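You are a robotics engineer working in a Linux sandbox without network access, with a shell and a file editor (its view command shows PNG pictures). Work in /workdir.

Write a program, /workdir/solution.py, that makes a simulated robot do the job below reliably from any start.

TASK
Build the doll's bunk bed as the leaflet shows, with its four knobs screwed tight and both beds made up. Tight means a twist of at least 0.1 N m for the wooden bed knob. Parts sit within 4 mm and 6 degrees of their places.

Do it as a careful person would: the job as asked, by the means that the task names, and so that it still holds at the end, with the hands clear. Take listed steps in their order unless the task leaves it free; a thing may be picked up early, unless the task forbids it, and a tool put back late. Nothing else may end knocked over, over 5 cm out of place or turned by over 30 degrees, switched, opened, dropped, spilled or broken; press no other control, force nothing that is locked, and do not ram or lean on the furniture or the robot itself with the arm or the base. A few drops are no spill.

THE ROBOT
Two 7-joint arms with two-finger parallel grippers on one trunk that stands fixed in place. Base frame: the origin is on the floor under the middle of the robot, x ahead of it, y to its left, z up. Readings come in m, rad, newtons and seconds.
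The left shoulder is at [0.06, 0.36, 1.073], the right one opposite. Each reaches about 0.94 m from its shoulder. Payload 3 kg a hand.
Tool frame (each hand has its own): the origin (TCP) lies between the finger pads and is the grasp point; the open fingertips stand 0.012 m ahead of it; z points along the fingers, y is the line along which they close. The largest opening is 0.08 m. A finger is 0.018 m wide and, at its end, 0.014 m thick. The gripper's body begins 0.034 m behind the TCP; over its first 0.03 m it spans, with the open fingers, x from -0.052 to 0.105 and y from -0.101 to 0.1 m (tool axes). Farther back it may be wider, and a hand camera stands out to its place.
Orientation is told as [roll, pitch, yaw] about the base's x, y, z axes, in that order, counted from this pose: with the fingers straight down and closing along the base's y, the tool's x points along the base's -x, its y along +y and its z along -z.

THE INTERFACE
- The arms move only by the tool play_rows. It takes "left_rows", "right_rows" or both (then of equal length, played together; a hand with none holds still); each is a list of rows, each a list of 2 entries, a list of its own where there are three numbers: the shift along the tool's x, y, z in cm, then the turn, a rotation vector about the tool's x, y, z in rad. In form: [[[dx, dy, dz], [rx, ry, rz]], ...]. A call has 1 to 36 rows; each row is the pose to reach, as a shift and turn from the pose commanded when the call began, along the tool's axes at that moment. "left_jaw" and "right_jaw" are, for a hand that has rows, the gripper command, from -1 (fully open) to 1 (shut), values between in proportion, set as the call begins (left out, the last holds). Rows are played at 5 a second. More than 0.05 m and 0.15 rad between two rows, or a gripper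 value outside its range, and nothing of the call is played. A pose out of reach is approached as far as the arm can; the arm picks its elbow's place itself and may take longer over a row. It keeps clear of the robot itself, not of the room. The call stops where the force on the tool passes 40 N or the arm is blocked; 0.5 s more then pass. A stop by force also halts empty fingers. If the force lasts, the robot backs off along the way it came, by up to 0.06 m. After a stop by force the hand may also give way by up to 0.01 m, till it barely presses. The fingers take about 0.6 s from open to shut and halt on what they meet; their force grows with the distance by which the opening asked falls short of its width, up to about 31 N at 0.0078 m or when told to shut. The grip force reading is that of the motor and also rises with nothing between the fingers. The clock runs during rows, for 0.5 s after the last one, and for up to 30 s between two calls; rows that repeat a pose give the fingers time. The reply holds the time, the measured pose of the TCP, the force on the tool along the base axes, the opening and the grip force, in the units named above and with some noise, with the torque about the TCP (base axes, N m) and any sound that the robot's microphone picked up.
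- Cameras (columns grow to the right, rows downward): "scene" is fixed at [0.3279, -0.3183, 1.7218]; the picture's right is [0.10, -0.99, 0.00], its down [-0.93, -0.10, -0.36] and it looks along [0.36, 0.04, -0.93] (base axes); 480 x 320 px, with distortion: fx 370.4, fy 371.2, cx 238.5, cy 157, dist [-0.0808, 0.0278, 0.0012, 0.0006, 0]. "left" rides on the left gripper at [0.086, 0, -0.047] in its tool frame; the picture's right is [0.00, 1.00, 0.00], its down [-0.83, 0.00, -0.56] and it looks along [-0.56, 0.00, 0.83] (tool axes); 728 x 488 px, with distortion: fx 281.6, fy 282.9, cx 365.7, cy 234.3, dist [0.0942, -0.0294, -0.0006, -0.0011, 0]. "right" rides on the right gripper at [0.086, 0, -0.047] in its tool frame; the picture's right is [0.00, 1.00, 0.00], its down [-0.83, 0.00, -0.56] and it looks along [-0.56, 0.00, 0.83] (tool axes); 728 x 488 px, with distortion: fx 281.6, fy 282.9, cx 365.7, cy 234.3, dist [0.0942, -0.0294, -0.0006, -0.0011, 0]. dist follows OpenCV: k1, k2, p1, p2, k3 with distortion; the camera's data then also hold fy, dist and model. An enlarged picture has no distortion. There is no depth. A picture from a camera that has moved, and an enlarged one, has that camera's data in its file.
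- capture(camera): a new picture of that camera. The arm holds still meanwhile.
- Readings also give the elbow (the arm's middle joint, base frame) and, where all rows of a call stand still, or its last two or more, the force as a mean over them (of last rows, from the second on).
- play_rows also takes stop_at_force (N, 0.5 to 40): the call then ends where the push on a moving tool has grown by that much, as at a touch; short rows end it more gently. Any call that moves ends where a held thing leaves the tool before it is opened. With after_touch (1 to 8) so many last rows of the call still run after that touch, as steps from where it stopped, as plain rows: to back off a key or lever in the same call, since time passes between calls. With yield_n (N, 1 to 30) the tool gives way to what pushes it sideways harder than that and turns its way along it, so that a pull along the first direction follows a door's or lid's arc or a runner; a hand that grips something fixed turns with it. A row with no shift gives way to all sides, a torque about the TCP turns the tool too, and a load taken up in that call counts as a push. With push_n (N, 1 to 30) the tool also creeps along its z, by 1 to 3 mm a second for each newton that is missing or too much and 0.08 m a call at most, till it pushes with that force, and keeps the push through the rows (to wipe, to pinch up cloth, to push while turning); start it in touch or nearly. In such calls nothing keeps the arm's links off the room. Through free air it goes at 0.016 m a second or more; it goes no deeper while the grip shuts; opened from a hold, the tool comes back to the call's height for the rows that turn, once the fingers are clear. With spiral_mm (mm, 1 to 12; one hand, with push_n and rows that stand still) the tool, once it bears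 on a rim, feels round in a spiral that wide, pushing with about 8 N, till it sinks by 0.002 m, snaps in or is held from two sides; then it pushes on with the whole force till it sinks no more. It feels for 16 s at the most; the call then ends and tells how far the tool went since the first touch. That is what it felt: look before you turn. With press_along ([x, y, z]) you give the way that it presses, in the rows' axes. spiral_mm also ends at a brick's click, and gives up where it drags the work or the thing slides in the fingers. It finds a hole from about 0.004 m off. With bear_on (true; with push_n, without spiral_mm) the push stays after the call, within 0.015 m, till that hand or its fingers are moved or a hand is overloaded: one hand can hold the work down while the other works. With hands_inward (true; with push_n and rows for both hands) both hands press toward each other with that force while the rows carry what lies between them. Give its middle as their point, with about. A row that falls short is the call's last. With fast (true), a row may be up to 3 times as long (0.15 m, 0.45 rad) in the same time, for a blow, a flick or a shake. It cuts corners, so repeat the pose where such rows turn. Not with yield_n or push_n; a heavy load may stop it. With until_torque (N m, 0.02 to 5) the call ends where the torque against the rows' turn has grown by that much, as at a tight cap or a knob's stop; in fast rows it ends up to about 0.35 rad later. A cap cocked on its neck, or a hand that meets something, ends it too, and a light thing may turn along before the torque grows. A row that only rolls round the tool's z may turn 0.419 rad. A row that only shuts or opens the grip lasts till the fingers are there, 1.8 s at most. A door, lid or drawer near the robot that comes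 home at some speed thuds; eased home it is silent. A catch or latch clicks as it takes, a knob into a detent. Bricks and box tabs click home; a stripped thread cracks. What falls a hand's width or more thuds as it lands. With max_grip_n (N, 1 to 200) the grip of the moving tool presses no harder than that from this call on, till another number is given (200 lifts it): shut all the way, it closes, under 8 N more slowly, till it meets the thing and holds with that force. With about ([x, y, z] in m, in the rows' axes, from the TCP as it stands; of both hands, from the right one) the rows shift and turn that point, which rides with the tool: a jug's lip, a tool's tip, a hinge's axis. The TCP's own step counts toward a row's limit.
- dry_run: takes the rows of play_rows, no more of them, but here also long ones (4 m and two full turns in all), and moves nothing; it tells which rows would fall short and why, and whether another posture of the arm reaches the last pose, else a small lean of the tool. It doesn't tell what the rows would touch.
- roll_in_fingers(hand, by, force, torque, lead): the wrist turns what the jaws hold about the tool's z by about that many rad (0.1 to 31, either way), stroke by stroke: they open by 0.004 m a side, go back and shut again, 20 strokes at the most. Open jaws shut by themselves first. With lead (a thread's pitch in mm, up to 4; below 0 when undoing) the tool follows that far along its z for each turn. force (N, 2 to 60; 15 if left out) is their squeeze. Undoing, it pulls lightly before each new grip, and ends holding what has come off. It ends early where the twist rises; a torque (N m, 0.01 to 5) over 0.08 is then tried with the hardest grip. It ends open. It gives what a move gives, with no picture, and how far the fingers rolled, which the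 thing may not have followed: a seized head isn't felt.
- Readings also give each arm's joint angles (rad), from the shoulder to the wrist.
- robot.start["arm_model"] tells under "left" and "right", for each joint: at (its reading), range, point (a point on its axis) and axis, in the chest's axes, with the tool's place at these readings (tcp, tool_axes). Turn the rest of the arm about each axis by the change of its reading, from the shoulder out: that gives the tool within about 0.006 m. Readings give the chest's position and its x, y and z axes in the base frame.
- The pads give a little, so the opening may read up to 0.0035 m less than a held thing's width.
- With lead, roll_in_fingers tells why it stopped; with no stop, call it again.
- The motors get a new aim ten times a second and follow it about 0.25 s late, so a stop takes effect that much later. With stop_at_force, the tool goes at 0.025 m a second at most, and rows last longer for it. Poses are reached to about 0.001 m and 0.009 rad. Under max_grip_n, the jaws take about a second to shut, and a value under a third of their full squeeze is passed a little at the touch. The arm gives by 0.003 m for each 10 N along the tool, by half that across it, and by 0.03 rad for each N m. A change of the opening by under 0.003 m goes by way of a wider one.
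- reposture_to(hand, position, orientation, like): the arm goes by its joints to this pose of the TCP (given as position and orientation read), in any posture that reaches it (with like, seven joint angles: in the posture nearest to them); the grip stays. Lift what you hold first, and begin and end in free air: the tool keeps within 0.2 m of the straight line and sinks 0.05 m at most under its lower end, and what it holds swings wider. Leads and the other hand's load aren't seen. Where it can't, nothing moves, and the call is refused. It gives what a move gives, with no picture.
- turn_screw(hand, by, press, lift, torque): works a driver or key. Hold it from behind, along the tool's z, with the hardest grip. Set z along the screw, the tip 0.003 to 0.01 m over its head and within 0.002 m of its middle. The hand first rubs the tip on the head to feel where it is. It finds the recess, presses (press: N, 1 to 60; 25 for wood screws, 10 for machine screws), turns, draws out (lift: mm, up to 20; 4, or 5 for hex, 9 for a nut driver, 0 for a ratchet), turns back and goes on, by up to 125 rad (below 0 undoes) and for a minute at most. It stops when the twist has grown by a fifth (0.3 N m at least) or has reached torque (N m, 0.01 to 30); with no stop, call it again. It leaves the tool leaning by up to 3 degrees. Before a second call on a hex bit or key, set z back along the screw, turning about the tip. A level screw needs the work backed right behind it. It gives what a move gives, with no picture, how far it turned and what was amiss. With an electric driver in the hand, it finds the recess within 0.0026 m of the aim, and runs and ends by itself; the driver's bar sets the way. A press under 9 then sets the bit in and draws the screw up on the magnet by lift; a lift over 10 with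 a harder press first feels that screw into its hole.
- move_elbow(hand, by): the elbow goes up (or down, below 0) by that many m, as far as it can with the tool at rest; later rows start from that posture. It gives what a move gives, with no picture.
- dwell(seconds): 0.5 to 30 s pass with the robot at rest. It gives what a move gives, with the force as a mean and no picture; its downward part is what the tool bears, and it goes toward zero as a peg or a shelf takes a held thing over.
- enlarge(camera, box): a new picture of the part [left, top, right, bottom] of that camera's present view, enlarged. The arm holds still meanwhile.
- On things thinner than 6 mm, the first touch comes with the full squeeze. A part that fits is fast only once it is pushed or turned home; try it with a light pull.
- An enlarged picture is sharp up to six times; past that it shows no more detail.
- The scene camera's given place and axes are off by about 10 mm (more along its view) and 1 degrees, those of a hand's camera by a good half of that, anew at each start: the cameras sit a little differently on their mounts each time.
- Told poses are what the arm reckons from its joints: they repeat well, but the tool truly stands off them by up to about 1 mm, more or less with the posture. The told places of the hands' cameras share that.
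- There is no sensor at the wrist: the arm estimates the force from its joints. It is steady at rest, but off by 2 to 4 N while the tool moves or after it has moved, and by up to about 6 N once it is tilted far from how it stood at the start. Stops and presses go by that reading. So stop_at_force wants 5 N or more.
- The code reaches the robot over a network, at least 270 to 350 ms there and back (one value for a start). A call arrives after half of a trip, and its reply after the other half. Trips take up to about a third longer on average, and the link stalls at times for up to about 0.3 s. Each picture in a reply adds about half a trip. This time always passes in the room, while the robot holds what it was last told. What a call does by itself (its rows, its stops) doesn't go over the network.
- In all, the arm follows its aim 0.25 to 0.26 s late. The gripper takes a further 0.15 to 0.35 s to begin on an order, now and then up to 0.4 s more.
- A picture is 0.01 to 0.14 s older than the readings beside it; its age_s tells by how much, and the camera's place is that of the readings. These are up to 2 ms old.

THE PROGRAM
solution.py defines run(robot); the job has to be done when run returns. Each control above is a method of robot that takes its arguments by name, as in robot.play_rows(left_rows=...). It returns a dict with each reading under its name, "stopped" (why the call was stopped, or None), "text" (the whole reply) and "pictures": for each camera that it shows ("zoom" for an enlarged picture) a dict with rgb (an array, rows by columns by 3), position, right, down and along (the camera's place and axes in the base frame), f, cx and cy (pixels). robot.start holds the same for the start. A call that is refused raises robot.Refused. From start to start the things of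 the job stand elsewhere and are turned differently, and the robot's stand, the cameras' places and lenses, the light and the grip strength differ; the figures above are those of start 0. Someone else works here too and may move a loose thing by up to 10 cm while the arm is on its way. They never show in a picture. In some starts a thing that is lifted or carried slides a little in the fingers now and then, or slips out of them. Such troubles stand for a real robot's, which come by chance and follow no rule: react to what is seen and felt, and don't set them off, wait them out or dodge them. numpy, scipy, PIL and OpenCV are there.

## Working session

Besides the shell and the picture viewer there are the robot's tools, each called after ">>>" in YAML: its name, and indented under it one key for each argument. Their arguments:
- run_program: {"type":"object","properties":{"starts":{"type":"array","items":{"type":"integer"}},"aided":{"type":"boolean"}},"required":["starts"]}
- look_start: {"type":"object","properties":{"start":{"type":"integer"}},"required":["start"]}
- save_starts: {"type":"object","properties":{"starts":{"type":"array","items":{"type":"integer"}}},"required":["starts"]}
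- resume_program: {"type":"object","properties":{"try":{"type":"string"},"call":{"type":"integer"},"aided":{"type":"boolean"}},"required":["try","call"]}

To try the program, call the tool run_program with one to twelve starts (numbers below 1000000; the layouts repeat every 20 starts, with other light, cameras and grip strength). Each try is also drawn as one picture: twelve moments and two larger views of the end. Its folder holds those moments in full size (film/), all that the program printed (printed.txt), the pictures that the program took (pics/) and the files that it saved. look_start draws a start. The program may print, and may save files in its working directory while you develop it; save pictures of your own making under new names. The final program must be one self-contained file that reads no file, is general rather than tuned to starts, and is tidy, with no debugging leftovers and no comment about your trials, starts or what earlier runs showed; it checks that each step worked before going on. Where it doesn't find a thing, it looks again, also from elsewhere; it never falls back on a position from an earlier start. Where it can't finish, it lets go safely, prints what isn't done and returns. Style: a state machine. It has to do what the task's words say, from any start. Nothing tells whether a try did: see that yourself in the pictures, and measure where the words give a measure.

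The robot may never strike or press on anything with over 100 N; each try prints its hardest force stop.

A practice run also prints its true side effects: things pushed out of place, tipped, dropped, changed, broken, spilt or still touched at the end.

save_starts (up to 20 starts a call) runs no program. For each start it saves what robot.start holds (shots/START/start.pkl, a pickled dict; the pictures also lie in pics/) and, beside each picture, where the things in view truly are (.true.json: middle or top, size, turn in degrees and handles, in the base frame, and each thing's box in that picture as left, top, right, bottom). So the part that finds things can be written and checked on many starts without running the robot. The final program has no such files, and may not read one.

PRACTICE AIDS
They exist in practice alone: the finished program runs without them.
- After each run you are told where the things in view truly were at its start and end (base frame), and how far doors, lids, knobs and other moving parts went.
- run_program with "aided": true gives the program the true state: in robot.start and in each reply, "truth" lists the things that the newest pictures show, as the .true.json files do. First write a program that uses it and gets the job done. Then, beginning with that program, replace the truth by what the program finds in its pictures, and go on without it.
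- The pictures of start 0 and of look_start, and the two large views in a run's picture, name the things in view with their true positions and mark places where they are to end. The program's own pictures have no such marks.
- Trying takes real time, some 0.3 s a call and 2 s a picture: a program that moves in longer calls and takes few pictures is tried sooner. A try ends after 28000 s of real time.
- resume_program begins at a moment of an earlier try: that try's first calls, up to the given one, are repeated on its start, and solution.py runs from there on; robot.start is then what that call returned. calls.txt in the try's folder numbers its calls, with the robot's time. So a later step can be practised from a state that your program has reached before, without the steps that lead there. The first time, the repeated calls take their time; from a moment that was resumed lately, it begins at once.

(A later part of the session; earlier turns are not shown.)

```bash
cd /workdir && ls && wc -l src/* && cat build.sh lg.sh && cat src/a_models.py
```

```text
build.sh
dev
lg.sh
log.txt
mont.py
pics
runs
shots
solution.py
src
start0
tab.py
  288 src/a_models.py
  372 src/b_vision.py
  260 src/c_arms.py
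  484 src/d_job.py
   98 src/z_dev.py
 1502 total
#!/bin/bash
# ./build.sh final | ./build.sh dev 'extra python'
cd /workdir
cat src/[a-y]_*.py > solution.py
if [ "$1" = dev ]; then cat src/z_dev.py >> solution.py; echo "$2" >> solution.py; fi
python -c "import solution"
#!/bin/bash
# lg.sh run from to  : compact log between call numbers
awk -v a=$2 -v b=$3 '/after call/{n=$5} /^   #/{n=substr($1,2)+0} n>=a && n<=b' runs/$1/log.txt | sed -e "s/ q7 [-0-9.]*//; s/'//g; s/  */ /g; s/ cpu.*//; s/after call //; s/right_//; s/fit follow_//" | cut -c1-${4:-200}
"""Builds the doll's bunk bed with a two-armed robot.

Lengths are in mm and poses are 4 x 4 matrices in the robot's base frame, unless said otherwise.
The bed's own x runs from the head end to the foot end, its y from the front to the back.
"""
import itertools
from dataclasses import dataclass, field

import cv2
import numpy as np
from scipy.optimize import least_squares
from scipy.spatial import ConvexHull
from scipy.spatial.transform import Rotation


# ---------------------------------------------------------------- poses

def shift(x=0.0, y=0.0, z=0.0):
    pose = np.eye(4)
    pose[:3, 3] = x, y, z
    return pose


def turn(x=0.0, y=0.0, z=0.0):
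    """The pose that turns by a rotation vector given in degrees."""
    pose = np.eye(4)
    pose[:3, :3] = Rotation.from_rotvec([x, y, z], degrees=True).as_matrix()
    return pose


def nudge(step):
    """The pose for a shift and a rotation vector in degrees, six numbers in all."""
    return shift(*step[:3]) @ turn(*step[3:])


def inverse(pose):
    return np.linalg.inv(pose)


def place(pose, points):
    return np.asarray(points, float) @ pose[:3, :3].T + pose[:3, 3]


def unit(vectors):
    return vectors / np.maximum(np.linalg.norm(vectors, axis=-1, keepdims=True), 1e-9)


def rotation_vector(pose):
    return Rotation.from_matrix(pose[:3, :3]).as_rotvec(degrees=True)


def difference(a, b):
    """The distance and the angle between two poses."""
    step = inverse(a) @ b
    return np.linalg.norm(step[:3, 3]), np.linalg.norm(rotation_vector(step))


def heading(vector):
    return np.degrees(np.arctan2(vector[1], vector[0]))


def raised(pose, height):
    return shift(z=height) @ pose


def lean(pose):
    """How far a pose's z axis is from the vertical, in degrees."""
    return np.degrees(np.arccos(min(abs(pose[2, 2]), 1.0)))


# ---------------------------------------------------------------- shapes of the parts

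GREEN, WHITE, WOOD, HOLE, METAL, CLOTH, BLUE, PURPLE, ROBOT, UNKNOWN = range(10)


class Shape:
    """A convex piece of one colour."""

    def __init__(self, colour, corners):
        hull = ConvexHull(corners)
        self.colour = colour
        self.corners = hull.points[hull.vertices]
        self.planes = np.unique(hull.equations.round(4), axis=0)
        self.triangles = hull.points[hull.simplices]

    def surface(self, spacing):
        points = []
        for a, b, c in self.triangles:
            a, b, c = min(((a, b, c), (b, c, a), (c, a, b)), key=lambda t: np.linalg.norm(t[1] - t[2]))
            s, t = (np.linspace(0, 1, int(np.linalg.norm(e) / spacing) + 2) for e in (b - a, c - b))
            points.append((a + s[:, None, None] * (b - a + t[None, :, None] * (c - b))).reshape(-1, 3))
        return np.vstack(points)


def box(colour, x, y, z):
    return Shape(colour, list(itertools.product(x, y, z)))


def block(colour, x, y, length, width, z):
    return box(colour, (x - length / 2, x + length / 2), (y - width / 2, y + width / 2), z)


def hole(x, y, width, z):
    return block(HOLE, x, y, width, width, (z - 0.5, z + 0.05))


def turned(colour, profile, x=0.0, y=0.0):
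    angles = np.linspace(0, 2 * np.pi, 16, endpoint=False)
    return Shape(colour, [(x + r * np.cos(a), y + r * np.sin(a), z) for r, z in profile for a in angles])


def cushion(colour, size, radius):
    core = np.array(size) / 2 - radius
    bulges = unit(np.array([d for d in itertools.product((0, 1), repeat=3) if any(d)], float))
    signs = np.array(list(itertools.product((-1, 1), repeat=3)))
    return Shape(colour, (signs[:, None] * (core + radius * bulges)).reshape(-1, 3) + (0, 0, size[2] / 2))


class Model:
    """A rigid set of shapes; its origin is in the middle of its foot."""

    def __init__(self, shapes, twins=()):
        self.shapes = shapes
        self.twins = [np.eye(4), *twins]
        self.colours = np.array([s.colour for s in shapes])
        self.planes = np.vstack([s.planes for s in shapes])
        self.first_plane = np.cumsum([0] + [len(s.planes) for s in shapes[:-1]])
        self.corners = np.vstack([s.corners for s in shapes])
        self.middle = (self.corners.min(0) + self.corners.max(0)) / 2
        self.radius = np.linalg.norm(self.corners - self.middle, axis=1).max()
        self._points = None

    @property
    def points(self):
        """Points spread over the surface, for clearance checks."""
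        if self._points is None:
            points = np.vstack([s.surface(3.0) for s in self.shapes])
            self._points = points[np.unique(np.round(points / 2.5), axis=0, return_index=True)[1]]
        return self._points

    def cast(self, origins, rays):
        """For each ray the distance to the first shape that it meets (inf for none) and that shape's number."""
        slope = rays @ self.planes[:, :3].T
        slope[np.abs(slope) < 1e-9] = 1e-9
        reach = -(origins @ self.planes[:, :3].T + self.planes[:, 3]) / slope
        enter = np.maximum.reduceat(np.where(slope < 0, reach, -np.inf), self.first_plane, axis=1)
        leave = np.minimum.reduceat(np.where(slope > 0, reach, np.inf), self.first_plane, axis=1)
        distance = np.where((enter < leave) & (enter > 0), enter, np.inf)
        return distance.min(1), distance.argmin(1)


CORNERS = [(89, 38), (-89, 38), (89, -38), (-89, -38)]
HALF_TURN = [turn(z=180)]
QUARTER_TURNS = [turn(z=a) for a in (90, 180, 270)]


def frame_shapes(height, rail_z, socket):
    rails = (rail_z, rail_z + 16)
    shapes = [block(WHITE, x, y, 16, 16, (0, height)) for x, y in CORNERS]
    shapes += [hole(x, y, socket, height) for x, y in CORNERS]
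    shapes += [block(WHITE, 0, y, 162, 10, rails) for y in (-35, 35)]
    shapes += [block(WHITE, x, 0, 10, 60, rails) for x in (-86, 86)]
    shapes += [block(HOLE, 20.7 * i, 0, 4.2, 60, (rail_z + 4.7, rail_z + 5.05)) for i in range(-3, 4)]
    return shapes + [block(WOOD, 0, 0, 162, 60, (rail_z, rail_z + 5))]


def ladder_shapes():
    shapes = [block(WHITE, 0, -5, 24, 5, (top - 5, top)) for top in range(27, 128, 25)]
    for x in (-15, 15):
        shapes += [block(WHITE, x, -5, 6, 6, (0, 131)), block(WHITE, x, 0, 6, 16, (131, 137)),
                   turned(WOOD, [(2, 123), (2, 131)], x, 5)]
    return shapes


def guard_rail_shapes():
    shapes = [block(WHITE, 0, 0, 86, 7, (26, 37))]
    for x in (-35, 35):
        shapes += [block(WHITE, x, 0, 8, 7, (10, 26)), turned(WOOD, [(2, 0), (2, 10)], x)]
    return shapes


class Thing:
    """A model at a pose."""

    def __init__(self, model, pose, kind=None):
        self.model, self.pose, self.kind = model, pose, kind
        self.holder = None

    @property
    def corners(self):
        return place(self.pose, self.model.corners)


def merged(things, origin):
    """One model of several things, as they stand relative to a pose."""
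    return Model([Shape(shape.colour, place(inverse(origin) @ thing.pose, shape.corners))
                  for thing in things for shape in thing.model.shapes])


@dataclass(eq=False)
class Kind:
    """A kind of part, and how it is handled."""
    name: str
    model: Model
    grips: list                     # (point, closing axis, width), the best first
    slack: tuple = (20, 12)         # by how much the fingers stand wider than that: to take it, to let it go
    squeeze: float = 200            # N
    holder: Model = None            # the fixed block that it stands in at first ...
    in_holder: float = 0            # ... and how high
    lookalike: np.ndarray = None    # a half turn that only details tell apart
    rests: list = field(default_factory=lambda: [np.eye(4)])    # the ways in which it can lie on a level


X, Y, Z = np.eye(3)
PILLOW_GRIPS = [((0, 0, 15), Y, 44), ((0, 0, 15), X, 28)]

BOARD = Kind("board", Model([block(GREEN, 0, 0, 760, 320, (-9, 0))]), [])
BOARD_HALF = BOARD.model.corners.max(0)[:2]
LOWER_FRAME = Kind("lower frame", Model(frame_shapes(40, 16, 8.6), HALF_TURN), [])
UPPER_FRAME = Kind("upper frame", Model(frame_shapes(16, 0, 8) + [hole(x, -35, 5, 16) for x in (-59, 11, 38, 68)]),
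                   [((x, y, 17.5), Y, 10) for y in (-35, 35) for x in (0, -12, 12, -24, 24)],
                   slack=(16, 14), lookalike=turn(z=180))
MATTRESS = Kind("mattress", Model([cushion(CLOTH, (158, 56, 22), 3.5)], HALF_TURN),
                [((x, 0, 18), Y, 56) for x in (0, -20, 20)], slack=(22, 12), squeeze=10)
BLUE_PILLOW = Kind("blue pillow", Model([cushion(BLUE, (28, 44, 16), 5)], HALF_TURN), PILLOW_GRIPS, squeeze=6)
PURPLE_PILLOW = Kind("purple pillow", Model([cushion(PURPLE, (28, 44, 16), 5)], HALF_TURN), PILLOW_GRIPS, squeeze=6)
POST = Kind("post", Model([block(WOOD, 0, 0, 8, 8, (0, 15)), block(WHITE, 0, 0, 14, 14, (15, 90)),
                           turned(METAL, [(3, 90), (3, 112), (1.5, 114)])], QUARTER_TURNS),
            [((0, 0, z), axis, 14) for z in (85, 70, 55) for axis in (X, Y)],
            holder=Model([block(WOOD, 0, 0, 24, 24, (0, 17))]), in_holder=2)
KNOB = Kind("knob", Model([turned(WOOD, [(11, 0), (11, 13), (10, 16), (7.5, 18.5), (3.5, 20)])],
                          [turn(z=a) for a in range(20, 360, 20)]),
            [((0, 0, 14), turn(z=a)[:3, 0], 22) for a in range(0, 180, 30)], slack=(18, 10))
LADDER = Kind("ladder", Model(ladder_shapes()), [((x, -9, 139), X, 6) for x in (-15, 15)], slack=(9, 8),
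              holder=Model([block(WOOD, 0, -5, 48, 17, (0, 27))]), lookalike=shift(y=-10) @ turn(z=180))
GUARD_RAIL = Kind("guard rail", Model(guard_rail_shapes(), HALF_TURN), [((0, 0, 37), Y, 7)], slack=(16, 9),
                  holder=Model([block(WOOD, 0, 0, 90, 16, (0, 12))]), in_holder=2)


@dataclass(eq=False)
class Step:
    """One step of the leaflet: a part goes to a place on a frame, and slides into it by depth."""
    kind: Kind
    base: Kind
    place: np.ndarray
    depth: float = 0
    pegged: bool = False
    stand_off: float = 0    # how far behind its place it is first held, so that the camera sees past it


LEAFLET = [
    Step(MATTRESS, LOWER_FRAME, shift(0, 0, 21), 11, stand_off=-45),
    Step(BLUE_PILLOW, LOWER_FRAME, shift(-58, 0, 43)),
    *[Step(POST, LOWER_FRAME, shift(x, y, 25), 15, True) for x, y in CORNERS],
    Step(UPPER_FRAME, LOWER_FRAME, shift(0, 0, 115), 24, True, stand_off=45),
    *[Step(KNOB, UPPER_FRAME, shift(x, y, 23), 1) for x, y in sorted(CORNERS)],
    Step(MATTRESS, UPPER_FRAME, shift(0, 0, 5), 11, stand_off=-45),
    Step(PURPLE_PILLOW, UPPER_FRAME, shift(-58, 0, 27)),
    Step(LADDER, UPPER_FRAME, shift(53, -40, -115), 8, True, stand_off=-35),
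    Step(GUARD_RAIL, UPPER_FRAME, shift(-24, -35, 6), 10, True),
]


# ---------------------------------------------------------------- shape of a hand, in its tool frame

def finger_shapes(opening):
    shapes = []
    for side in (-1, 1):
        tip, knuckle, root = ([(x, side * (opening / 2 + y), z) for x in (-half, half) for y in span]
                              for half, span, z in ((9, (0, 14), 11), (10, (0, 18), -10), (11, (3, 30), -36)))
        shapes += [Shape(ROBOT, tip + knuckle), Shape(ROBOT, knuckle + root)]
    return shapes


PALM = Shape(ROBOT, [(x, y, z) for half, z in ((22, -32), (36, -48), (36, -110))
                     for x in (-half, half) for y in (-104, 104)])
HAND_BODY = Model([PALM, box(ROBOT, (-56, 80), (-22, 22), (-100, -54)), box(ROBOT, (74, 114), (-24, 24), (-80, -36)),
                   turned(ROBOT, [(92, -108), (92, -140), (55, -250)])])
FINGER_POINTS = np.vstack([shape.surface(2.5) for shape in finger_shapes(0)[2:]])
BODY_POINTS = np.vstack([shape.surface(9.0) for shape in HAND_BODY.shapes])
# the forearm's end, with its x towards the elbow and its z along the tool
WRIST_POINTS = Shape(ROBOT, [(88 + x + 60 * np.cos(a), y, 60 * np.sin(a) - 207) for x in (-20, 20) for y in (-60, 135)
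                             for a in np.radians(range(0, 360, 30))]).surface(12.0)


def hand_points(opening):
    finger = FINGER_POINTS + (0, opening / 2, 0)
    return np.vstack([finger, finger * (1, -1, 1), BODY_POINTS])
```

```bash
cd /workdir && cat src/b_vision.py
```

```text
# ---------------------------------------------------------------- colours

# log(red / green) and log(blue / green) of the board, white paint, bare wood and the two pillows
CHROMAS = np.array([(-0.35, -0.24), (0.04, -0.07), (0.22, -0.37), (-0.36, 0.40), (0.19, 0.21)], np.float32)
# how far each of those five speaks for each colour of a shape
SHOWS_AS = np.zeros((UNKNOWN + 1, 5), np.float32)
SHOWS_AS[[GREEN, WHITE, WOOD, BLUE, PURPLE], range(5)] = 1
SHOWS_AS[[BLUE, PURPLE], WHITE] = 0.3
SHOWS_AS[METAL] = 0.3, 1, 0.3, 0.3, 0.3
SHOWS_AS[CLOTH] = 0, 1, 0.4, 1, 0.7
SHOWS_AS[[HOLE, ROBOT, UNKNOWN]] = 1


def chroma(rgb):
    return np.log((rgb[..., ::2] + 3) / (rgb[..., 1:2] + 3))


def colour_odds(rgb):
    """For each pixel the likelihood of the five chromas; dark pixels are less certain."""
    spread = 0.09 ** 2 + (3.5 / (rgb.mean(-1, keepdims=True) + 3)) ** 2
    odds = np.exp(-((chroma(rgb)[..., None, :] - CHROMAS) ** 2).sum(-1) / (2 * spread))
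    return odds / (odds.sum(-1, keepdims=True) + 0.01)


def white_balance(rgb):
    """The gains that give the board its own colour, or None where too little of it shows."""
    pixels = rgb[::4, ::4].reshape(-1, 3)
    cast = chroma(pixels[pixels[:, 1] > 40]) - CHROMAS[GREEN]
    green = np.linalg.norm(cast, axis=1) < 0.18
    if green.sum() < 0.03 * len(pixels):
        return None
    red, blue = np.exp(-np.median(cast[green], axis=0))
    return np.array([red, 1, blue], np.float32)


# ---------------------------------------------------------------- pictures

class View:
    """A picture without distortion or colour cast, the camera's pose, and what of the robot stands in it."""

    def __init__(self, picture, correction=np.eye(4), gains=1.0, screens=()):
        rgb = np.ascontiguousarray(picture["rgb"])
        lens = np.array([[picture["f"], 0, picture["cx"]], [0, picture.get("fy", picture["f"]), picture["cy"]],
                         [0, 0, 1]], float)
        self.raw_lens = lens, np.array(picture.get("dist", np.zeros(5)), float)
        if "dist" in picture:
            lens = cv2.getOptimalNewCameraMatrix(*self.raw_lens, rgb.shape[1::-1], 0)[0]
            rgb = cv2.undistort(rgb, *self.raw_lens, None, lens)
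        self.focus, self.centre = lens.diagonal()[:2], lens[:2, 2]
        rgb = cv2.GaussianBlur(rgb.astype(np.float32), (0, 0), 0.7)
        own_gains = white_balance(rgb)
        self.gains = gains if own_gains is None else own_gains
        self.rgb = rgb * self.gains
        self.size = np.array(rgb.shape[1::-1])
        self.told = shift(*(1000 * np.array(picture["position"])))
        axes = np.column_stack([picture["right"], picture["down"], picture["along"]])
        self.told[:3, :3] = Rotation.from_matrix(axes).as_matrix()
        self.pose = self.told @ correction
        self.screens = list(screens)
        self._odds = None

    @property
    def odds(self):
        if self._odds is None:
            self._odds = colour_odds(self.rgb)
        return self._odds

    def project(self, points):
        """The pixels of points, and their depths."""
        local = place(inverse(self.pose), points)
        return local[..., :2] / np.maximum(local[..., 2:], 1e-3) * self.focus + self.centre, local[..., 2]

    def raw_pixels(self, points):
        """The pixels of points in the picture as it came."""
        rays = self.rays(self.project(points)[0].clip(0, self.size)) @ self.pose[:3, :3]
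        return cv2.projectPoints(rays, np.zeros(3), np.zeros(3), *self.raw_lens)[0].reshape(-1, 2)

    def rays(self, pixels):
        local = np.column_stack([(pixels - self.centre) / self.focus, np.ones(len(pixels))])
        return unit(local @ self.pose[:3, :3].T)

    def holds(self, pixels, margin=3):
        return ((pixels > margin) & (pixels < self.size - 1 - margin)).all(-1)

    def first_hits(self, pixels, things):
        """What the pixels should show: the distance, the thing's number (-1 for none) and the colour."""
        eye, rays = self.pose[:3, 3], self.rays(pixels)
        distance = np.full(len(rays), np.inf)
        owner, colour = np.full(len(rays), -1), np.full(len(rays), UNKNOWN)
        for number, thing in enumerate([*things, *self.screens]):
            towards = place(thing.pose, thing.model.middle) - eye
            near = np.flatnonzero(np.linalg.norm(np.cross(rays, towards), axis=1) < thing.model.radius)
            if len(near):
                reach, shape = thing.model.cast(place(inverse(thing.pose), eye), rays[near] @ thing.pose[:3, :3])
                first = reach < distance[near]
                near = near[first]
                distance[near], owner[near], colour[near] = reach[first], number, thing.model.colours[shape[first]]
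        return distance, owner, colour

    def free_of(self, things):
        """A mask of the pixels that none of these things, nor the robot, covers."""
        mask = np.ones(self.size[::-1], np.float32)
        for thing in [*things, *self.screens]:
            for shape in thing.model.shapes:
                pixels, depth = self.project(place(thing.pose, shape.corners))
                if depth.min() > 1:
                    cv2.fillConvexPoly(mask, cv2.convexHull(pixels.clip(-2e4, 2e4).astype(np.int32)), 0)
        return mask


def resample(image, pixels):
    return cv2.remap(image, pixels.clip(-9, 9999).astype(np.float32), None, cv2.INTER_LINEAR)


# ---------------------------------------------------------------- fitting a model to the edges in a picture

def outline(view, scene, things, spacing=5.0):
    """Points on the borders of things that should show as a change of colour.

    Returns the points, their outward normals in the picture, and the colours inside and outside.
    """
    samples = []
    for thing in things:
        for shape in thing.model.shapes:
            corners = place(thing.pose, shape.corners)
            pixels, depth = view.project(corners)
            if depth.min() < 15:
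                continue
            start = cv2.convexHull(pixels.astype(np.float32), returnPoints=False).ravel()
            end = np.roll(start, -1)
            lengths = np.linalg.norm(pixels[end] - pixels[start], axis=1)
            along = np.arange(spacing / 2, lengths.sum(), spacing)
            side = np.searchsorted(np.cumsum(lengths), along)
            a, b = start[side], end[side]
            share = 1 - (np.cumsum(lengths)[side] - along) / lengths[side]
            share = share / depth[b] / ((1 - share) / depth[a] + share / depth[b])
            normals = unit(pixels[b] - pixels[a])[:, ::-1] * (1, -1)
            samples.append(np.column_stack([corners[a] + share[:, None] * (corners[b] - corners[a]), normals,
                                            np.tile((shape.colour, scene.index(thing)), (len(a), 1))]))
    samples = np.vstack(samples) if samples else np.zeros((0, 7))
    samples = samples[view.holds(view.project(samples[:, :3])[0], 5)]
    points, normals, (colour, owner) = samples[:, :3], samples[:, 3:5], samples[:, 5:].T.astype(int)
    pixels = view.project(points)[0]
    _, inner_owner, inner = view.first_hits(pixels - 1.2 * normals, scene)
    _, _, outer = view.first_hits(pixels + 1.2 * normals, scene)
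    keep = (inner_owner == owner) & (inner == colour) & (outer != colour) & (outer != ROBOT) & (outer != HOLE)
    return points[keep], normals[keep], inner[keep], outer[keep]


def match_edges(view, points, normals, inner, outer, reach):
    """Seeks the likeliest edge within reach of each outline point.

    Returns its offset in pixels, the trust in it, and whether the colours at the point speak against an edge there.
    """
    pixels, depth = view.project(points)
    spread = np.clip(reach * view.focus[0] / depth, 1.5, 24)[:, None]
    steps = np.arange(-int(2 * spread.max()) - 5, int(2 * spread.max()) + 6)
    line = pixels[:, None] + steps[None, :, None] * normals[:, None]
    sideways = normals[:, None, ::-1] * (1.5, -1.5)
    rgb = sum(resample(view.rgb, line + k * sideways) for k in (-1, 0, 1)) / 3
    odds = colour_odds(rgb)
    like_inner, like_outer = (np.einsum("nsk,nk->ns", odds, SHOWS_AS[c]) for c in (inner, outer))
    like_outer = np.where((outer == UNKNOWN)[:, None], 1 - 0.6 * like_inner, like_outer)
    light = rgb.mean(-1)

    def at(values, offset):
        return values[:, 4 + offset:len(steps) - 4 + offset]

    def side(values, sign):
        return (at(values, 2 * sign) + at(values, 3 * sign)) / 2

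    before, jump, after = (np.linalg.norm(at(rgb, k + 1) - at(rgb, k - 1), axis=-1) for k in (-1, 0, 1))
    agrees = np.where((inner == HOLE)[:, None], side(light, -1) < 0.85 * side(light, 1), side(like_inner, -1))
    trust = agrees * side(like_outer, 1) * jump / (jump + 3 + 0.04 * at(light, 0))
    denied = np.minimum(agrees, side(like_outer, 1))[:, len(steps) // 2 - 4] < 0.1
    trust *= (jump >= before) & (jump > after) & at(view.holds(line), 0)
    best = (trust * np.exp(-0.5 * (steps[4:-4] / spread) ** 2)).argmax(1)
    before, jump, after, trust = (v[np.arange(len(best)), best] for v in (before, jump, after, trust))
    offset = steps[4:-4][best] + np.clip((after - before) / (2 * (2 * jump - before - after) + 1e-6), -0.5, 0.5)
    return offset, trust, denied


ON_A_LEVEL = (20, 20, 0, 0, 0, 10)
ANYWHERE = (20, 20, 20, 10, 10, 10)


def fit(views, scene, things, freedom=ON_A_LEVEL, reach=3.0, pivot=None):
    """Moves things, as one body, onto their edges in the views.

    freedom is how far they may be off, along and about the pivot's axes (mm and degrees; by default the base's
    axes at the first thing). Returns the share of the expected outline that was found, a half if none is in view.
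    """
    scene = scene + [thing for thing in things if thing not in scene]
    pivot = shift(*things[0].pose[:3, 3]) if pivot is None else pivot
    held_at = [inverse(pivot) @ thing.pose for thing in things]
    freedom, step, support = np.array(freedom, float), np.zeros(6), 0.5
    for reach in np.geomspace(reach, 0.4, 5):
        moved, rows = pivot @ nudge(step), []
        for view in views:
            points, normals, inner, outer = outline(view, scene, things)
            if len(points) < 5:
                continue
            offset, trust, denied = match_edges(view, points, normals, inner, outer, reach)
            pixels, depth = view.project(points)
            across = np.column_stack([normals, -(normals * (pixels - view.centre) / view.focus).sum(1)])
            pixel_size = depth / view.focus[0] / np.linalg.norm(across, axis=1)
            across = unit(across) @ view.pose[:3, :3].T
            lever = np.radians(np.cross(points - moved[:3, 3], across))
            rows.append(np.column_stack([across @ pivot[:3, :3], lever @ pivot[:3, :3], offset * pixel_size,
                                         trust, np.hypot(0.5 * pixel_size, 0.2), denied]))
        if not rows:
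            break
        rows = np.vstack(rows)
        slopes, (gap, trust, noise, denied) = rows[:, :6] * freedom, rows[:, 6:].T
        change = np.zeros(6)
        for tolerance in np.geomspace(reach, reach / 4, 4):
            weight = trust / (3 * noise) ** 2 / (1 + ((gap - slopes @ change) / (tolerance + noise)) ** 2) ** 2
            change = np.linalg.solve(slopes.T @ (weight[:, None] * slopes) + np.eye(6),
                                     slopes.T @ (weight * gap) - step / np.maximum(freedom, 1e-9))
        step = step + change * freedom
        found = (trust > 0.2) & (np.abs(gap - slopes @ change) < 3 * noise)
        support = (np.where(found, 1, 0.6 * (1 - denied)).sum() + 2) / (len(gap) + 4)
        for thing, local in zip(things, held_at):
            thing.pose = pivot @ nudge(step) @ local
    return support


# ---------------------------------------------------------------- searching for a model

CELL = 2.0
FRINGE = 60


class Plan:
    """The views as seen from above, level by level, over a rectangle about a level pose."""

    def __init__(self, views, pose, half_size, known=()):
        self.views, self.pose = views, pose
        cells = [int(half / CELL) + FRINGE for half in half_size]
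        self.grid = np.stack(np.meshgrid(*(CELL * np.arange(-n, n + 1) for n in cells)), -1)
        self.masks = [view.free_of(known) for view in views]
        self.layers = {}

    def layer(self, height, colour, absent):
        """How well the views agree that this colour is, or that it is not, at each place of a level."""
        key = height, colour
        if key not in self.layers:
            points = place(self.pose, np.dstack([self.grid, np.full(self.grid.shape[:2], height)]))
            likes, seen = [], []
            for view, mask in zip(self.views, self.masks):
                pixels = view.project(points)[0]
                seen.append(resample(mask, pixels))
                likes.append(resample(view.odds @ SHOWS_AS[colour], pixels))
            likes, seen = np.array(likes), np.array(seen)
            present = ((likes * seen).sum(0) + 0.004) / (seen.sum(0) + 0.01)
            self.layers[key] = present, np.maximum((1 - likes) * seen, 0.5 * (1 - seen)).max(0)
        return self.layers[key][absent]


def template(model, rest):
    """Groups of points that should, and that should not, show a colour where the model rests like this."""
    def from_above(points):
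        origins = place(inverse(rest), np.column_stack([points[:, :2], np.full(len(points), 500)]))
        distance, shape = model.cast(origins, np.tile(-rest[2, :3], (len(points), 1)))
        return 500 - distance, np.where(np.isfinite(distance), model.colours[shape], UNKNOWN)

    def few(points, count):
        return points[np.random.default_rng(0).permutation(len(points))[:count]]

    groups = []
    for colour in sorted(set(model.colours) - {HOLE, METAL}):
        inside = [s.surface(4.0) + 1.5 * unit(s.corners.mean(0) - s.surface(4.0)) for s in model.shapes
                  if s.colour == colour]
        inside = few(place(rest, np.vstack(inside)), 4000)
        inside = inside[np.unique(np.round(inside / 4), axis=0, return_index=True)[1]]
        inside = inside[from_above(inside)[1] == colour]
        if len(inside) < 20:
            continue
        groups.append((few(inside, 70), colour, False))
        around = inside + 7 * np.column_stack([unit(np.random.default_rng(1).normal(size=(len(inside), 2))),
                                               np.zeros(len(inside))])
        beside = [from_above(around + (x, y, 0))[1] != colour for x in (-2, 2) for y in (-2, 2)]
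        groups.append((few(around[np.all(beside, axis=0)], 50), colour, True))
    return groups


def search(plan, model, rest=np.eye(4), headings=(0, 360), count=4):
    """The best few poses of a model on the plan, as (score, pose)."""
    groups = template(model, rest)
    extent = max(np.linalg.norm(points[:, :2], axis=1).max() for points, _, _ in groups)
    grid = plan.grid[FRINGE:-FRINGE, FRINGE:-FRINGE]
    rows, columns = grid.shape[:2]
    best, best_heading = np.zeros((rows, columns), np.float32), np.zeros((rows, columns))
    for angle in np.arange(*headings, np.degrees(4.0 / extent)):
        score = np.ones((rows, columns), np.float32)
        for points, colour, absent in groups:
            total = np.zeros((rows, columns), np.float32)
            for x, y, z in place(turn(z=angle), points):
                i, j = FRINGE + round(y / CELL), FRINGE + round(x / CELL)
                total += plan.layer(5 * round(z / 5), colour, absent)[i:i + rows, j:j + columns]
            score *= total / len(points)
        best_heading[score > best] = angle
        best = np.maximum(best, score)
    found = []
    for _ in range(count):
        i, j = np.unravel_index(best.argmax(), best.shape)
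        found.append((float(best[i, j]) ** (2 / len(groups)),
                      plan.pose @ shift(*grid[i, j]) @ turn(z=best_heading[i, j]) @ rest))
        cv2.circle(best, (int(j), int(i)), int(np.clip(extent, 14, 24) / CELL), 0, -1)
    return found


def best_match(views, scene, model, plan, rest=np.eye(4), headings=(0, 360), freedom=ON_A_LEVEL):
    """The pose on the plan at which both colours and edges fit a model best, as (quality, support, pose)."""
    matches = []
    for score, pose in search(plan, model, rest, headings):
        thing = Thing(model, pose)
        support = fit(views, scene, [thing], freedom, reach=4)
        matches.append((score * support, support, thing.pose))
    return max(matches, key=lambda match: match[0])


def search_board(views):
    """The rough pose of the green board, its x along its length and its y away from the robot; and a score."""
    cell = 15.0
    grid = np.stack(np.meshgrid(np.arange(0, 1300, cell), np.arange(-1000, 1000, cell)), -1)
    offsets = np.stack(np.meshgrid(*[np.arange(-35, 36) * cell] * 2), -1)
    kernels = []
    for angle in range(-90, 90, 5):
        beyond = (np.abs(offsets @ turn(z=angle)[:2, :2]) - BOARD_HALF).max(-1)
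        kernels.append((angle, (beyond < 0).astype(np.float32), ((beyond > 15) & (beyond < 100)).astype(np.float32)))
    best = (-np.inf, None)
    for height in range(500, 1000, 15):
        points = np.dstack([grid, np.full(grid.shape[:2], height)])
        green, seen = 0, 0
        for view in views:
            pixels = view.project(points)[0]
            green = green + resample(view.odds[..., GREEN] * (view.rgb[..., 1] > 25), pixels)
            seen = seen + view.holds(pixels).astype(np.float32)
        for angle, inside, around in kernels:
            score = (cv2.filter2D(green - 0.1 * seen, -1, inside, borderType=cv2.BORDER_CONSTANT)
                     - 2 * cv2.filter2D(green, -1, around, borderType=cv2.BORDER_CONSTANT)) / inside.sum()
            i, j = np.unravel_index(score.argmax(), score.shape)
            if score[i, j] > best[0]:
                best = score[i, j], shift(*grid[i, j], height) @ turn(z=angle)
    score, pose = best
    return score, pose if pose[:2, 1] @ pose[:2, 3] > 0 else pose @ turn(z=180)


def calibrate(sightings, frame_pose):
    """The camera's true place on its mount, and the pose of the lower frame that it saw.

    Each sighting is a view and the pose that the frame seemed to have in it.
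    """
    marks = np.array([(x, y, z) for x, y in CORNERS for z in (20, 40)], float)
    seen = [place(inverse(view.pose) @ pose, marks) for view, pose in sightings]

    def unpack(x):
        return nudge(x[:6]), frame_pose @ shift(*x[6:9]) @ turn(z=x[9])

    def misfit(x):
        correction, pose = unpack(x)
        errors = [x[:6] / (8, 8, 8, 0.8, 0.8, 0.8) / 4]
        for (view, _), there in zip(sightings, seen):
            here = place(inverse(view.told @ correction) @ pose, marks)
            errors.append(200 * (unit(here) - unit(there)).ravel())
        return np.concatenate(errors)

    result = least_squares(misfit, np.zeros(10), loss="soft_l1")
    return *unpack(result.x), np.sqrt(np.mean(result.fun[6:] ** 2))
```

```bash
cd /workdir && cat src/c_arms.py
```

```text
# ---------------------------------------------------------------- the arms

DOWN = turn(y=180)
CAMERA_AT, CAMERA_PITCH = np.array([86.0, 0, -47]), 34.2
WRIST_RANGE = 150
REACH = 708
PITCHES = range(-66, 67, 6)
THREAD_PITCH = 1.0


class Trouble(Exception):
    """A step did not work out."""


def tool_pose(position, yaw, pitch=0.0):
    """At yaw 0 the camera is on the -x side of the fingers; a pitch above 0 raises that side."""
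    return shift(*position) @ turn(z=yaw) @ turn(y=pitch) @ DOWN


def looking_at(target, distance, yaw, slope):
    """The tool pose whose camera looks at target from a distance, heading yaw and down by slope."""
    pose = tool_pose((0, 0, 0), yaw, slope - 90 + CAMERA_PITCH)
    camera = place(turn(z=yaw) @ turn(y=slope), (-distance, 0, 0)) + target
    return shift(*(camera - place(pose, CAMERA_AT))) @ pose


class Arm:
    def __init__(self, robot, side, readings):
        self.robot, self.side, self.readings = robot, side, readings
        first_joint = readings["arm_model"][side]["point"][0]
        self.shoulder = 1000 * (np.array(readings["chest position"]) + first_joint @ np.array(readings["chest axes"]))
        self.outward = 1 if side == "left" else -1
        self.correction, self.gains = np.eye(4), 1.0

    @property
    def pose(self):
        pose = shift(*(1000 * np.array(self.readings[self.side + "_position"])))
        pose[:3, :3] = Rotation.from_euler("xyz", self.readings[self.side + "_orientation"]).as_matrix()
        return pose @ DOWN

    @property
    def opening(self):
        return 1000 * self.readings[self.side + "_gripper_width"]

    def call(self, control, **arguments):
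        try:
            reply = getattr(self.robot, control)(**arguments)
        except self.robot.Refused as refusal:
            raise Trouble(f"{control} was refused: {refusal}") from refusal
        if self.side + "_position" in reply:
            self.readings.update(reply)
        return reply

    # -- where the tool can go

    def attitude(self, pose):
        """The tool's lean as a level rotation vector, its yaw, and the wrist's turn from the middle of its range."""
        axis = np.cross(-Z, pose[:3, 2])
        leaning = unit(axis) * np.degrees(np.arctan2(np.linalg.norm(axis), -pose[2, 2]))
        middle = heading(pose[:3, 3] - self.shoulder) - 45 * self.outward
        wrist = (heading(-(turn(*-leaning) @ pose)[:3, 0]) - middle + 180) % 360 - 180
        return leaning, middle + wrist, wrist

    def upright(self, position, wrist):
        """The pose with the fingers straight down and the wrist at a given turn."""
        return tool_pose(position, heading(position - self.shoulder) - 45 * self.outward + wrist)

    def reaches(self, pose):
        flange = place(pose, (0, 0, -207)) - self.shoulder
        along = flange @ pose[:3, 2]
        stretch = np.hypot(np.sqrt(flange @ flange - along ** 2) - 88, along)
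        return 230 < stretch < REACH and abs(self.attitude(pose)[2]) <= WRIST_RANGE + 1

    def clearance(self, relief, pose, points, wide=False):
        """How far the wrist and these points of the tool are above the relief."""
        towards = heading(place(inverse(pose), self.shoulder))
        return relief.gap(pose, np.vstack([points, place(turn(z=towards), WRIST_POINTS)]), wide)

    def path(self, start, goal, stride=40.0):
        """Poses from start to goal that turn the wrist the way it can go."""
        a, b = (np.r_[pose[:3, 3], leaning, yaw] for pose in (start, goal) for leaning, yaw, _ in [self.attitude(pose)])
        swing = np.linalg.norm(b[3:6] - a[3:6]) + abs(b[6] - a[6])
        count = int(max(np.linalg.norm(b[:3] - a[:3]) / stride, swing / 8)) + 1
        return [nudge(c[:6]) @ turn(z=c[6]) @ DOWN for c in np.linspace(a, b, count + 1)[1:]]

    # -- moving

    def play(self, rows, opening=None, **options):
        """Plays rows of shifts (mm) and turns (degrees) in the tool's axes; returns why they stopped, if they did."""
        options[self.side + "_rows"] = [[[v / 10 for v in row[:3]], np.radians(row[3:]).tolist()]
                                        for row in np.array(rows, float).tolist()]
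        if opening is not None:
            options[self.side + "_jaw"] = float(np.clip(1 - opening / 40, -1, 1))
        return self.call("play_rows", **options)["stopped"]

    def follow(self, poses, **options):
        while poses:
            rows = []
            for pose in poses[:36]:
                step = inverse(self.pose) @ pose
                rows.append([*step[:3, 3], *rotation_vector(step)])
                if np.linalg.norm(rows[-1][3:]) > 150:
                    break
            stopped = self.play(rows, **options)
            if stopped:
                return stopped
            poses = poses[len(rows):]
            if poses:
                poses = self.path(self.pose, poses[0]) + poses[1:]
        return None

    def move(self, *waypoints, stride=40.0, **options):
        """Goes through free air."""
        poses, start = [], self.pose
        for goal in waypoints:
            if max(difference(start, goal)) > 1 or goal is waypoints[-1]:
                poses += poses[-1:] + self.path(start, goal, stride)
                start = goal
        stopped = self.follow(poses, **options)
        if not stopped and max(difference(self.pose, waypoints[-1])) > 3:
            stopped = self.follow(self.path(self.pose, waypoints[-1], stride))
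        distance, angle = difference(self.pose, waypoints[-1])
        if stopped or distance > 5 or angle > 4:
            raise Trouble(f"the {self.side} hand did not arrive: {stopped or 'it fell short'}")

    def feel_to(self, goal, force=6.0):
        """Goes slowly, and returns whether it met something."""
        return bool(self.follow(self.path(self.pose, goal, 4.0), stop_at_force=force))

    def press(self, force, rows=3, **options):
        return self.play(np.zeros((rows, 6)), push_n=force, press_along=(-self.pose[2, :3]).tolist(), **options)

    def set_fingers(self, opening, **options):
        self.play(np.zeros((1, 6)), opening, **options)

    def roll(self, angle, sink=0.0, stride=23.5, wait=0, **options):
        """Rolls about the tool's z (clockwise from above), after some rows' wait for the fingers."""
        shares = np.linspace(0, 1, int(abs(angle) / stride) + 2)[1:]
        return self.play(np.outer(np.r_[np.zeros(wait), shares], (0, 0, sink, 0, 0, angle)), **options)

    # -- looking

    def look(self):
        return self.view(self.call("capture", camera=self.side)["pictures"][self.side])

    def zoom(self, wide, points):
        """An enlarged picture of the part of a wide one where these points lie."""
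        pixels = wide.raw_pixels(points).clip(0, wide.size)
        size = np.clip((np.ptp(pixels, axis=0) / wide.size).max() * 1.1, 1 / 5, 0.8) * wide.size
        corner = ((pixels.min(0) + pixels.max(0) - size) / 2).clip(0, wide.size - size)
        box = [int(v) for v in (*corner, *(corner + size))]
        return self.view(self.call("enlarge", camera=self.side, box=box)["pictures"]["zoom"])

    def view(self, picture):
        view = View(picture, self.correction, self.gains, [Thing(Model(finger_shapes(self.opening)), self.pose)])
        self.gains = view.gains
        return view


class Relief:
    """The heights of things above the board, cell by cell; the leaflet leans behind its far edge."""

    HALF = np.array([700, 500])

    def __init__(self, board, things):
        self.frame = inverse(board.pose)
        behind = np.arange(2 * self.HALF[1]) - self.HALF[1] - BOARD_HALF[1] - 10
        self.heights = np.tile(np.clip(behind * 4.0, -9, 260)[:, None], 2 * self.HALF[0]).astype(np.float32)
        solids = [place(self.frame @ thing.pose, shape.corners) for thing in [board, *things]
                  for shape in thing.model.shapes]
        leaflet = self.heights.copy()
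        for corners in sorted(solids, key=lambda c: c[:, 2].max()):
            rim = cv2.convexHull(np.round(corners[:, :2] + self.HALF).astype(np.int32))
            cv2.fillConvexPoly(self.heights, rim, float(corners[:, 2].max()))
        self.wide = np.maximum(cv2.dilate(self.heights - np.maximum(leaflet, 0), np.ones((25, 25))), leaflet)

    def gap(self, pose, points, wide=False):
        """How far points at a pose are above what is under them, or with wide, under and near them."""
        local = place(self.frame @ pose, points)
        x, y = (np.round(local[:, :2]).astype(int) + self.HALF).clip(0, 2 * self.HALF - 1).T
        return (local[:, 2] - (self.wide if wide else self.heights)[y, x]).min()

    def free_places(self, count):
        """The places on the board that have the most room about them."""
        room = cv2.distanceTransform((self.heights < 1).astype(np.uint8), cv2.DIST_L2, 3)
        y, x = np.indices(room.shape) - self.HALF[::-1, None, None]
        room = np.minimum(room, 2 * np.minimum(BOARD_HALF[0] - np.abs(x), BOARD_HALF[1] - np.abs(y)))
        for _ in range(count):
            i = np.unravel_index(room.argmax(), room.shape)
            yield room[i], inverse(self.frame) @ shift(x[i], y[i])
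            room[np.hypot(x - x[i], y - y[i]) < 70] = 0


@dataclass
class Move:
    """How a part gets from where it is to a goal in one grip."""
    hold: np.ndarray        # the tool's pose in the part's frame
    point: np.ndarray       # the point of the part that lies between the pads
    width: float
    twin: np.ndarray        # the one of its like orientations that it ends in


def plan_move(arm, part, goal, others, board, upright=False):
    """The least awkward grip that the arm can take and can bring to the goal, or None."""
    kind = part.kind
    options = []
    for rank, (point, axis, width) in enumerate(kind.grips):
        closing = part.pose[:3, :3] @ axis
        if abs(closing[2]) > 0.3:
            continue
        for yaw, pitch in itertools.product(heading(closing) + np.array([-90, 90]), [0] if upright else PITCHES):
            pick = tool_pose(place(part.pose, point), yaw, pitch)
            if not (arm.reaches(pick) and arm.reaches(raised(pick, 70))):
                continue
            hold = inverse(part.pose) @ pick
            for twin in kind.model.twins:
                put = goal @ twin @ hold
                if put[2, 2] > -0.38 or abs(put[2, 1]) > 0.3 or upright and lean(put) > 3:
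                    continue
                wrists = np.array([arm.attitude(pose)[2] for pose in (pick, put)])
                cost = (pitch ** 2 + lean(put) ** 2) / 300 + 0.2 * rank + (wrists[0] / 130) ** 4
                if upright:
                    cost += abs(wrists[1] - WRIST_RANGE) / 5 + abs(wrists[0] - wrists[1]) / 100
                else:
                    cost += (wrists[1] / 130) ** 4 + difference(part.pose, goal @ twin)[1] / 30
                options.append((cost, Move(hold, np.array(point, float), width, twin)))
    here, there = Relief(board, [*others, part]), Relief(board, [*others, Thing(kind.model, goal)])
    for _, move in sorted(options, key=lambda option: option[0]):
        taking, leaving = (hand_points(move.width + slack) for slack in kind.slack)
        pick, put = part.pose @ move.hold, goal @ move.twin @ move.hold
        if not (arm.reaches(put) and arm.reaches(raised(put, 50))):
            continue
        up_there = (put[:3, :3] @ pick[2, :3])[2]
        for lift in range(0, 12, 1):
            higher = inverse(part.pose) @ raised(pick, lift)
            x, _, z = place(inverse(higher), move.point)
            if abs(x) > 8 or z > 8 or lift and up_there < 0 and arm.clearance(there, put, leaving) < 0.5:
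                break
            if (arm.clearance(here, part.pose @ higher, taking) > 0.5
                    and arm.clearance(there, goal @ move.twin @ higher, leaving) > 0.5):
                move.hold = higher
                return move
    return None


def plan_detour(arm, part, goal, others, board, upright):
    """A place on the board to set a part down at, from which one grip brings it to the goal; and the move there."""
    kind = part.kind
    for room, spot in Relief(board, others).free_places(6):
        for rest, angle in itertools.product(kind.rests, range(0, 360 // len(kind.model.twins), 45)):
            aside = Thing(kind.model, spot @ turn(z=angle) @ rest, kind)
            if np.linalg.norm((aside.corners - spot[:3, 3])[:, :2], axis=1).max() + 5 > room:
                continue
            if plan_move(arm, aside, goal, others, board, upright):
                move = plan_move(arm, part, aside.pose, others, board)
                if move:
                    return aside.pose, move
    return None, None
```

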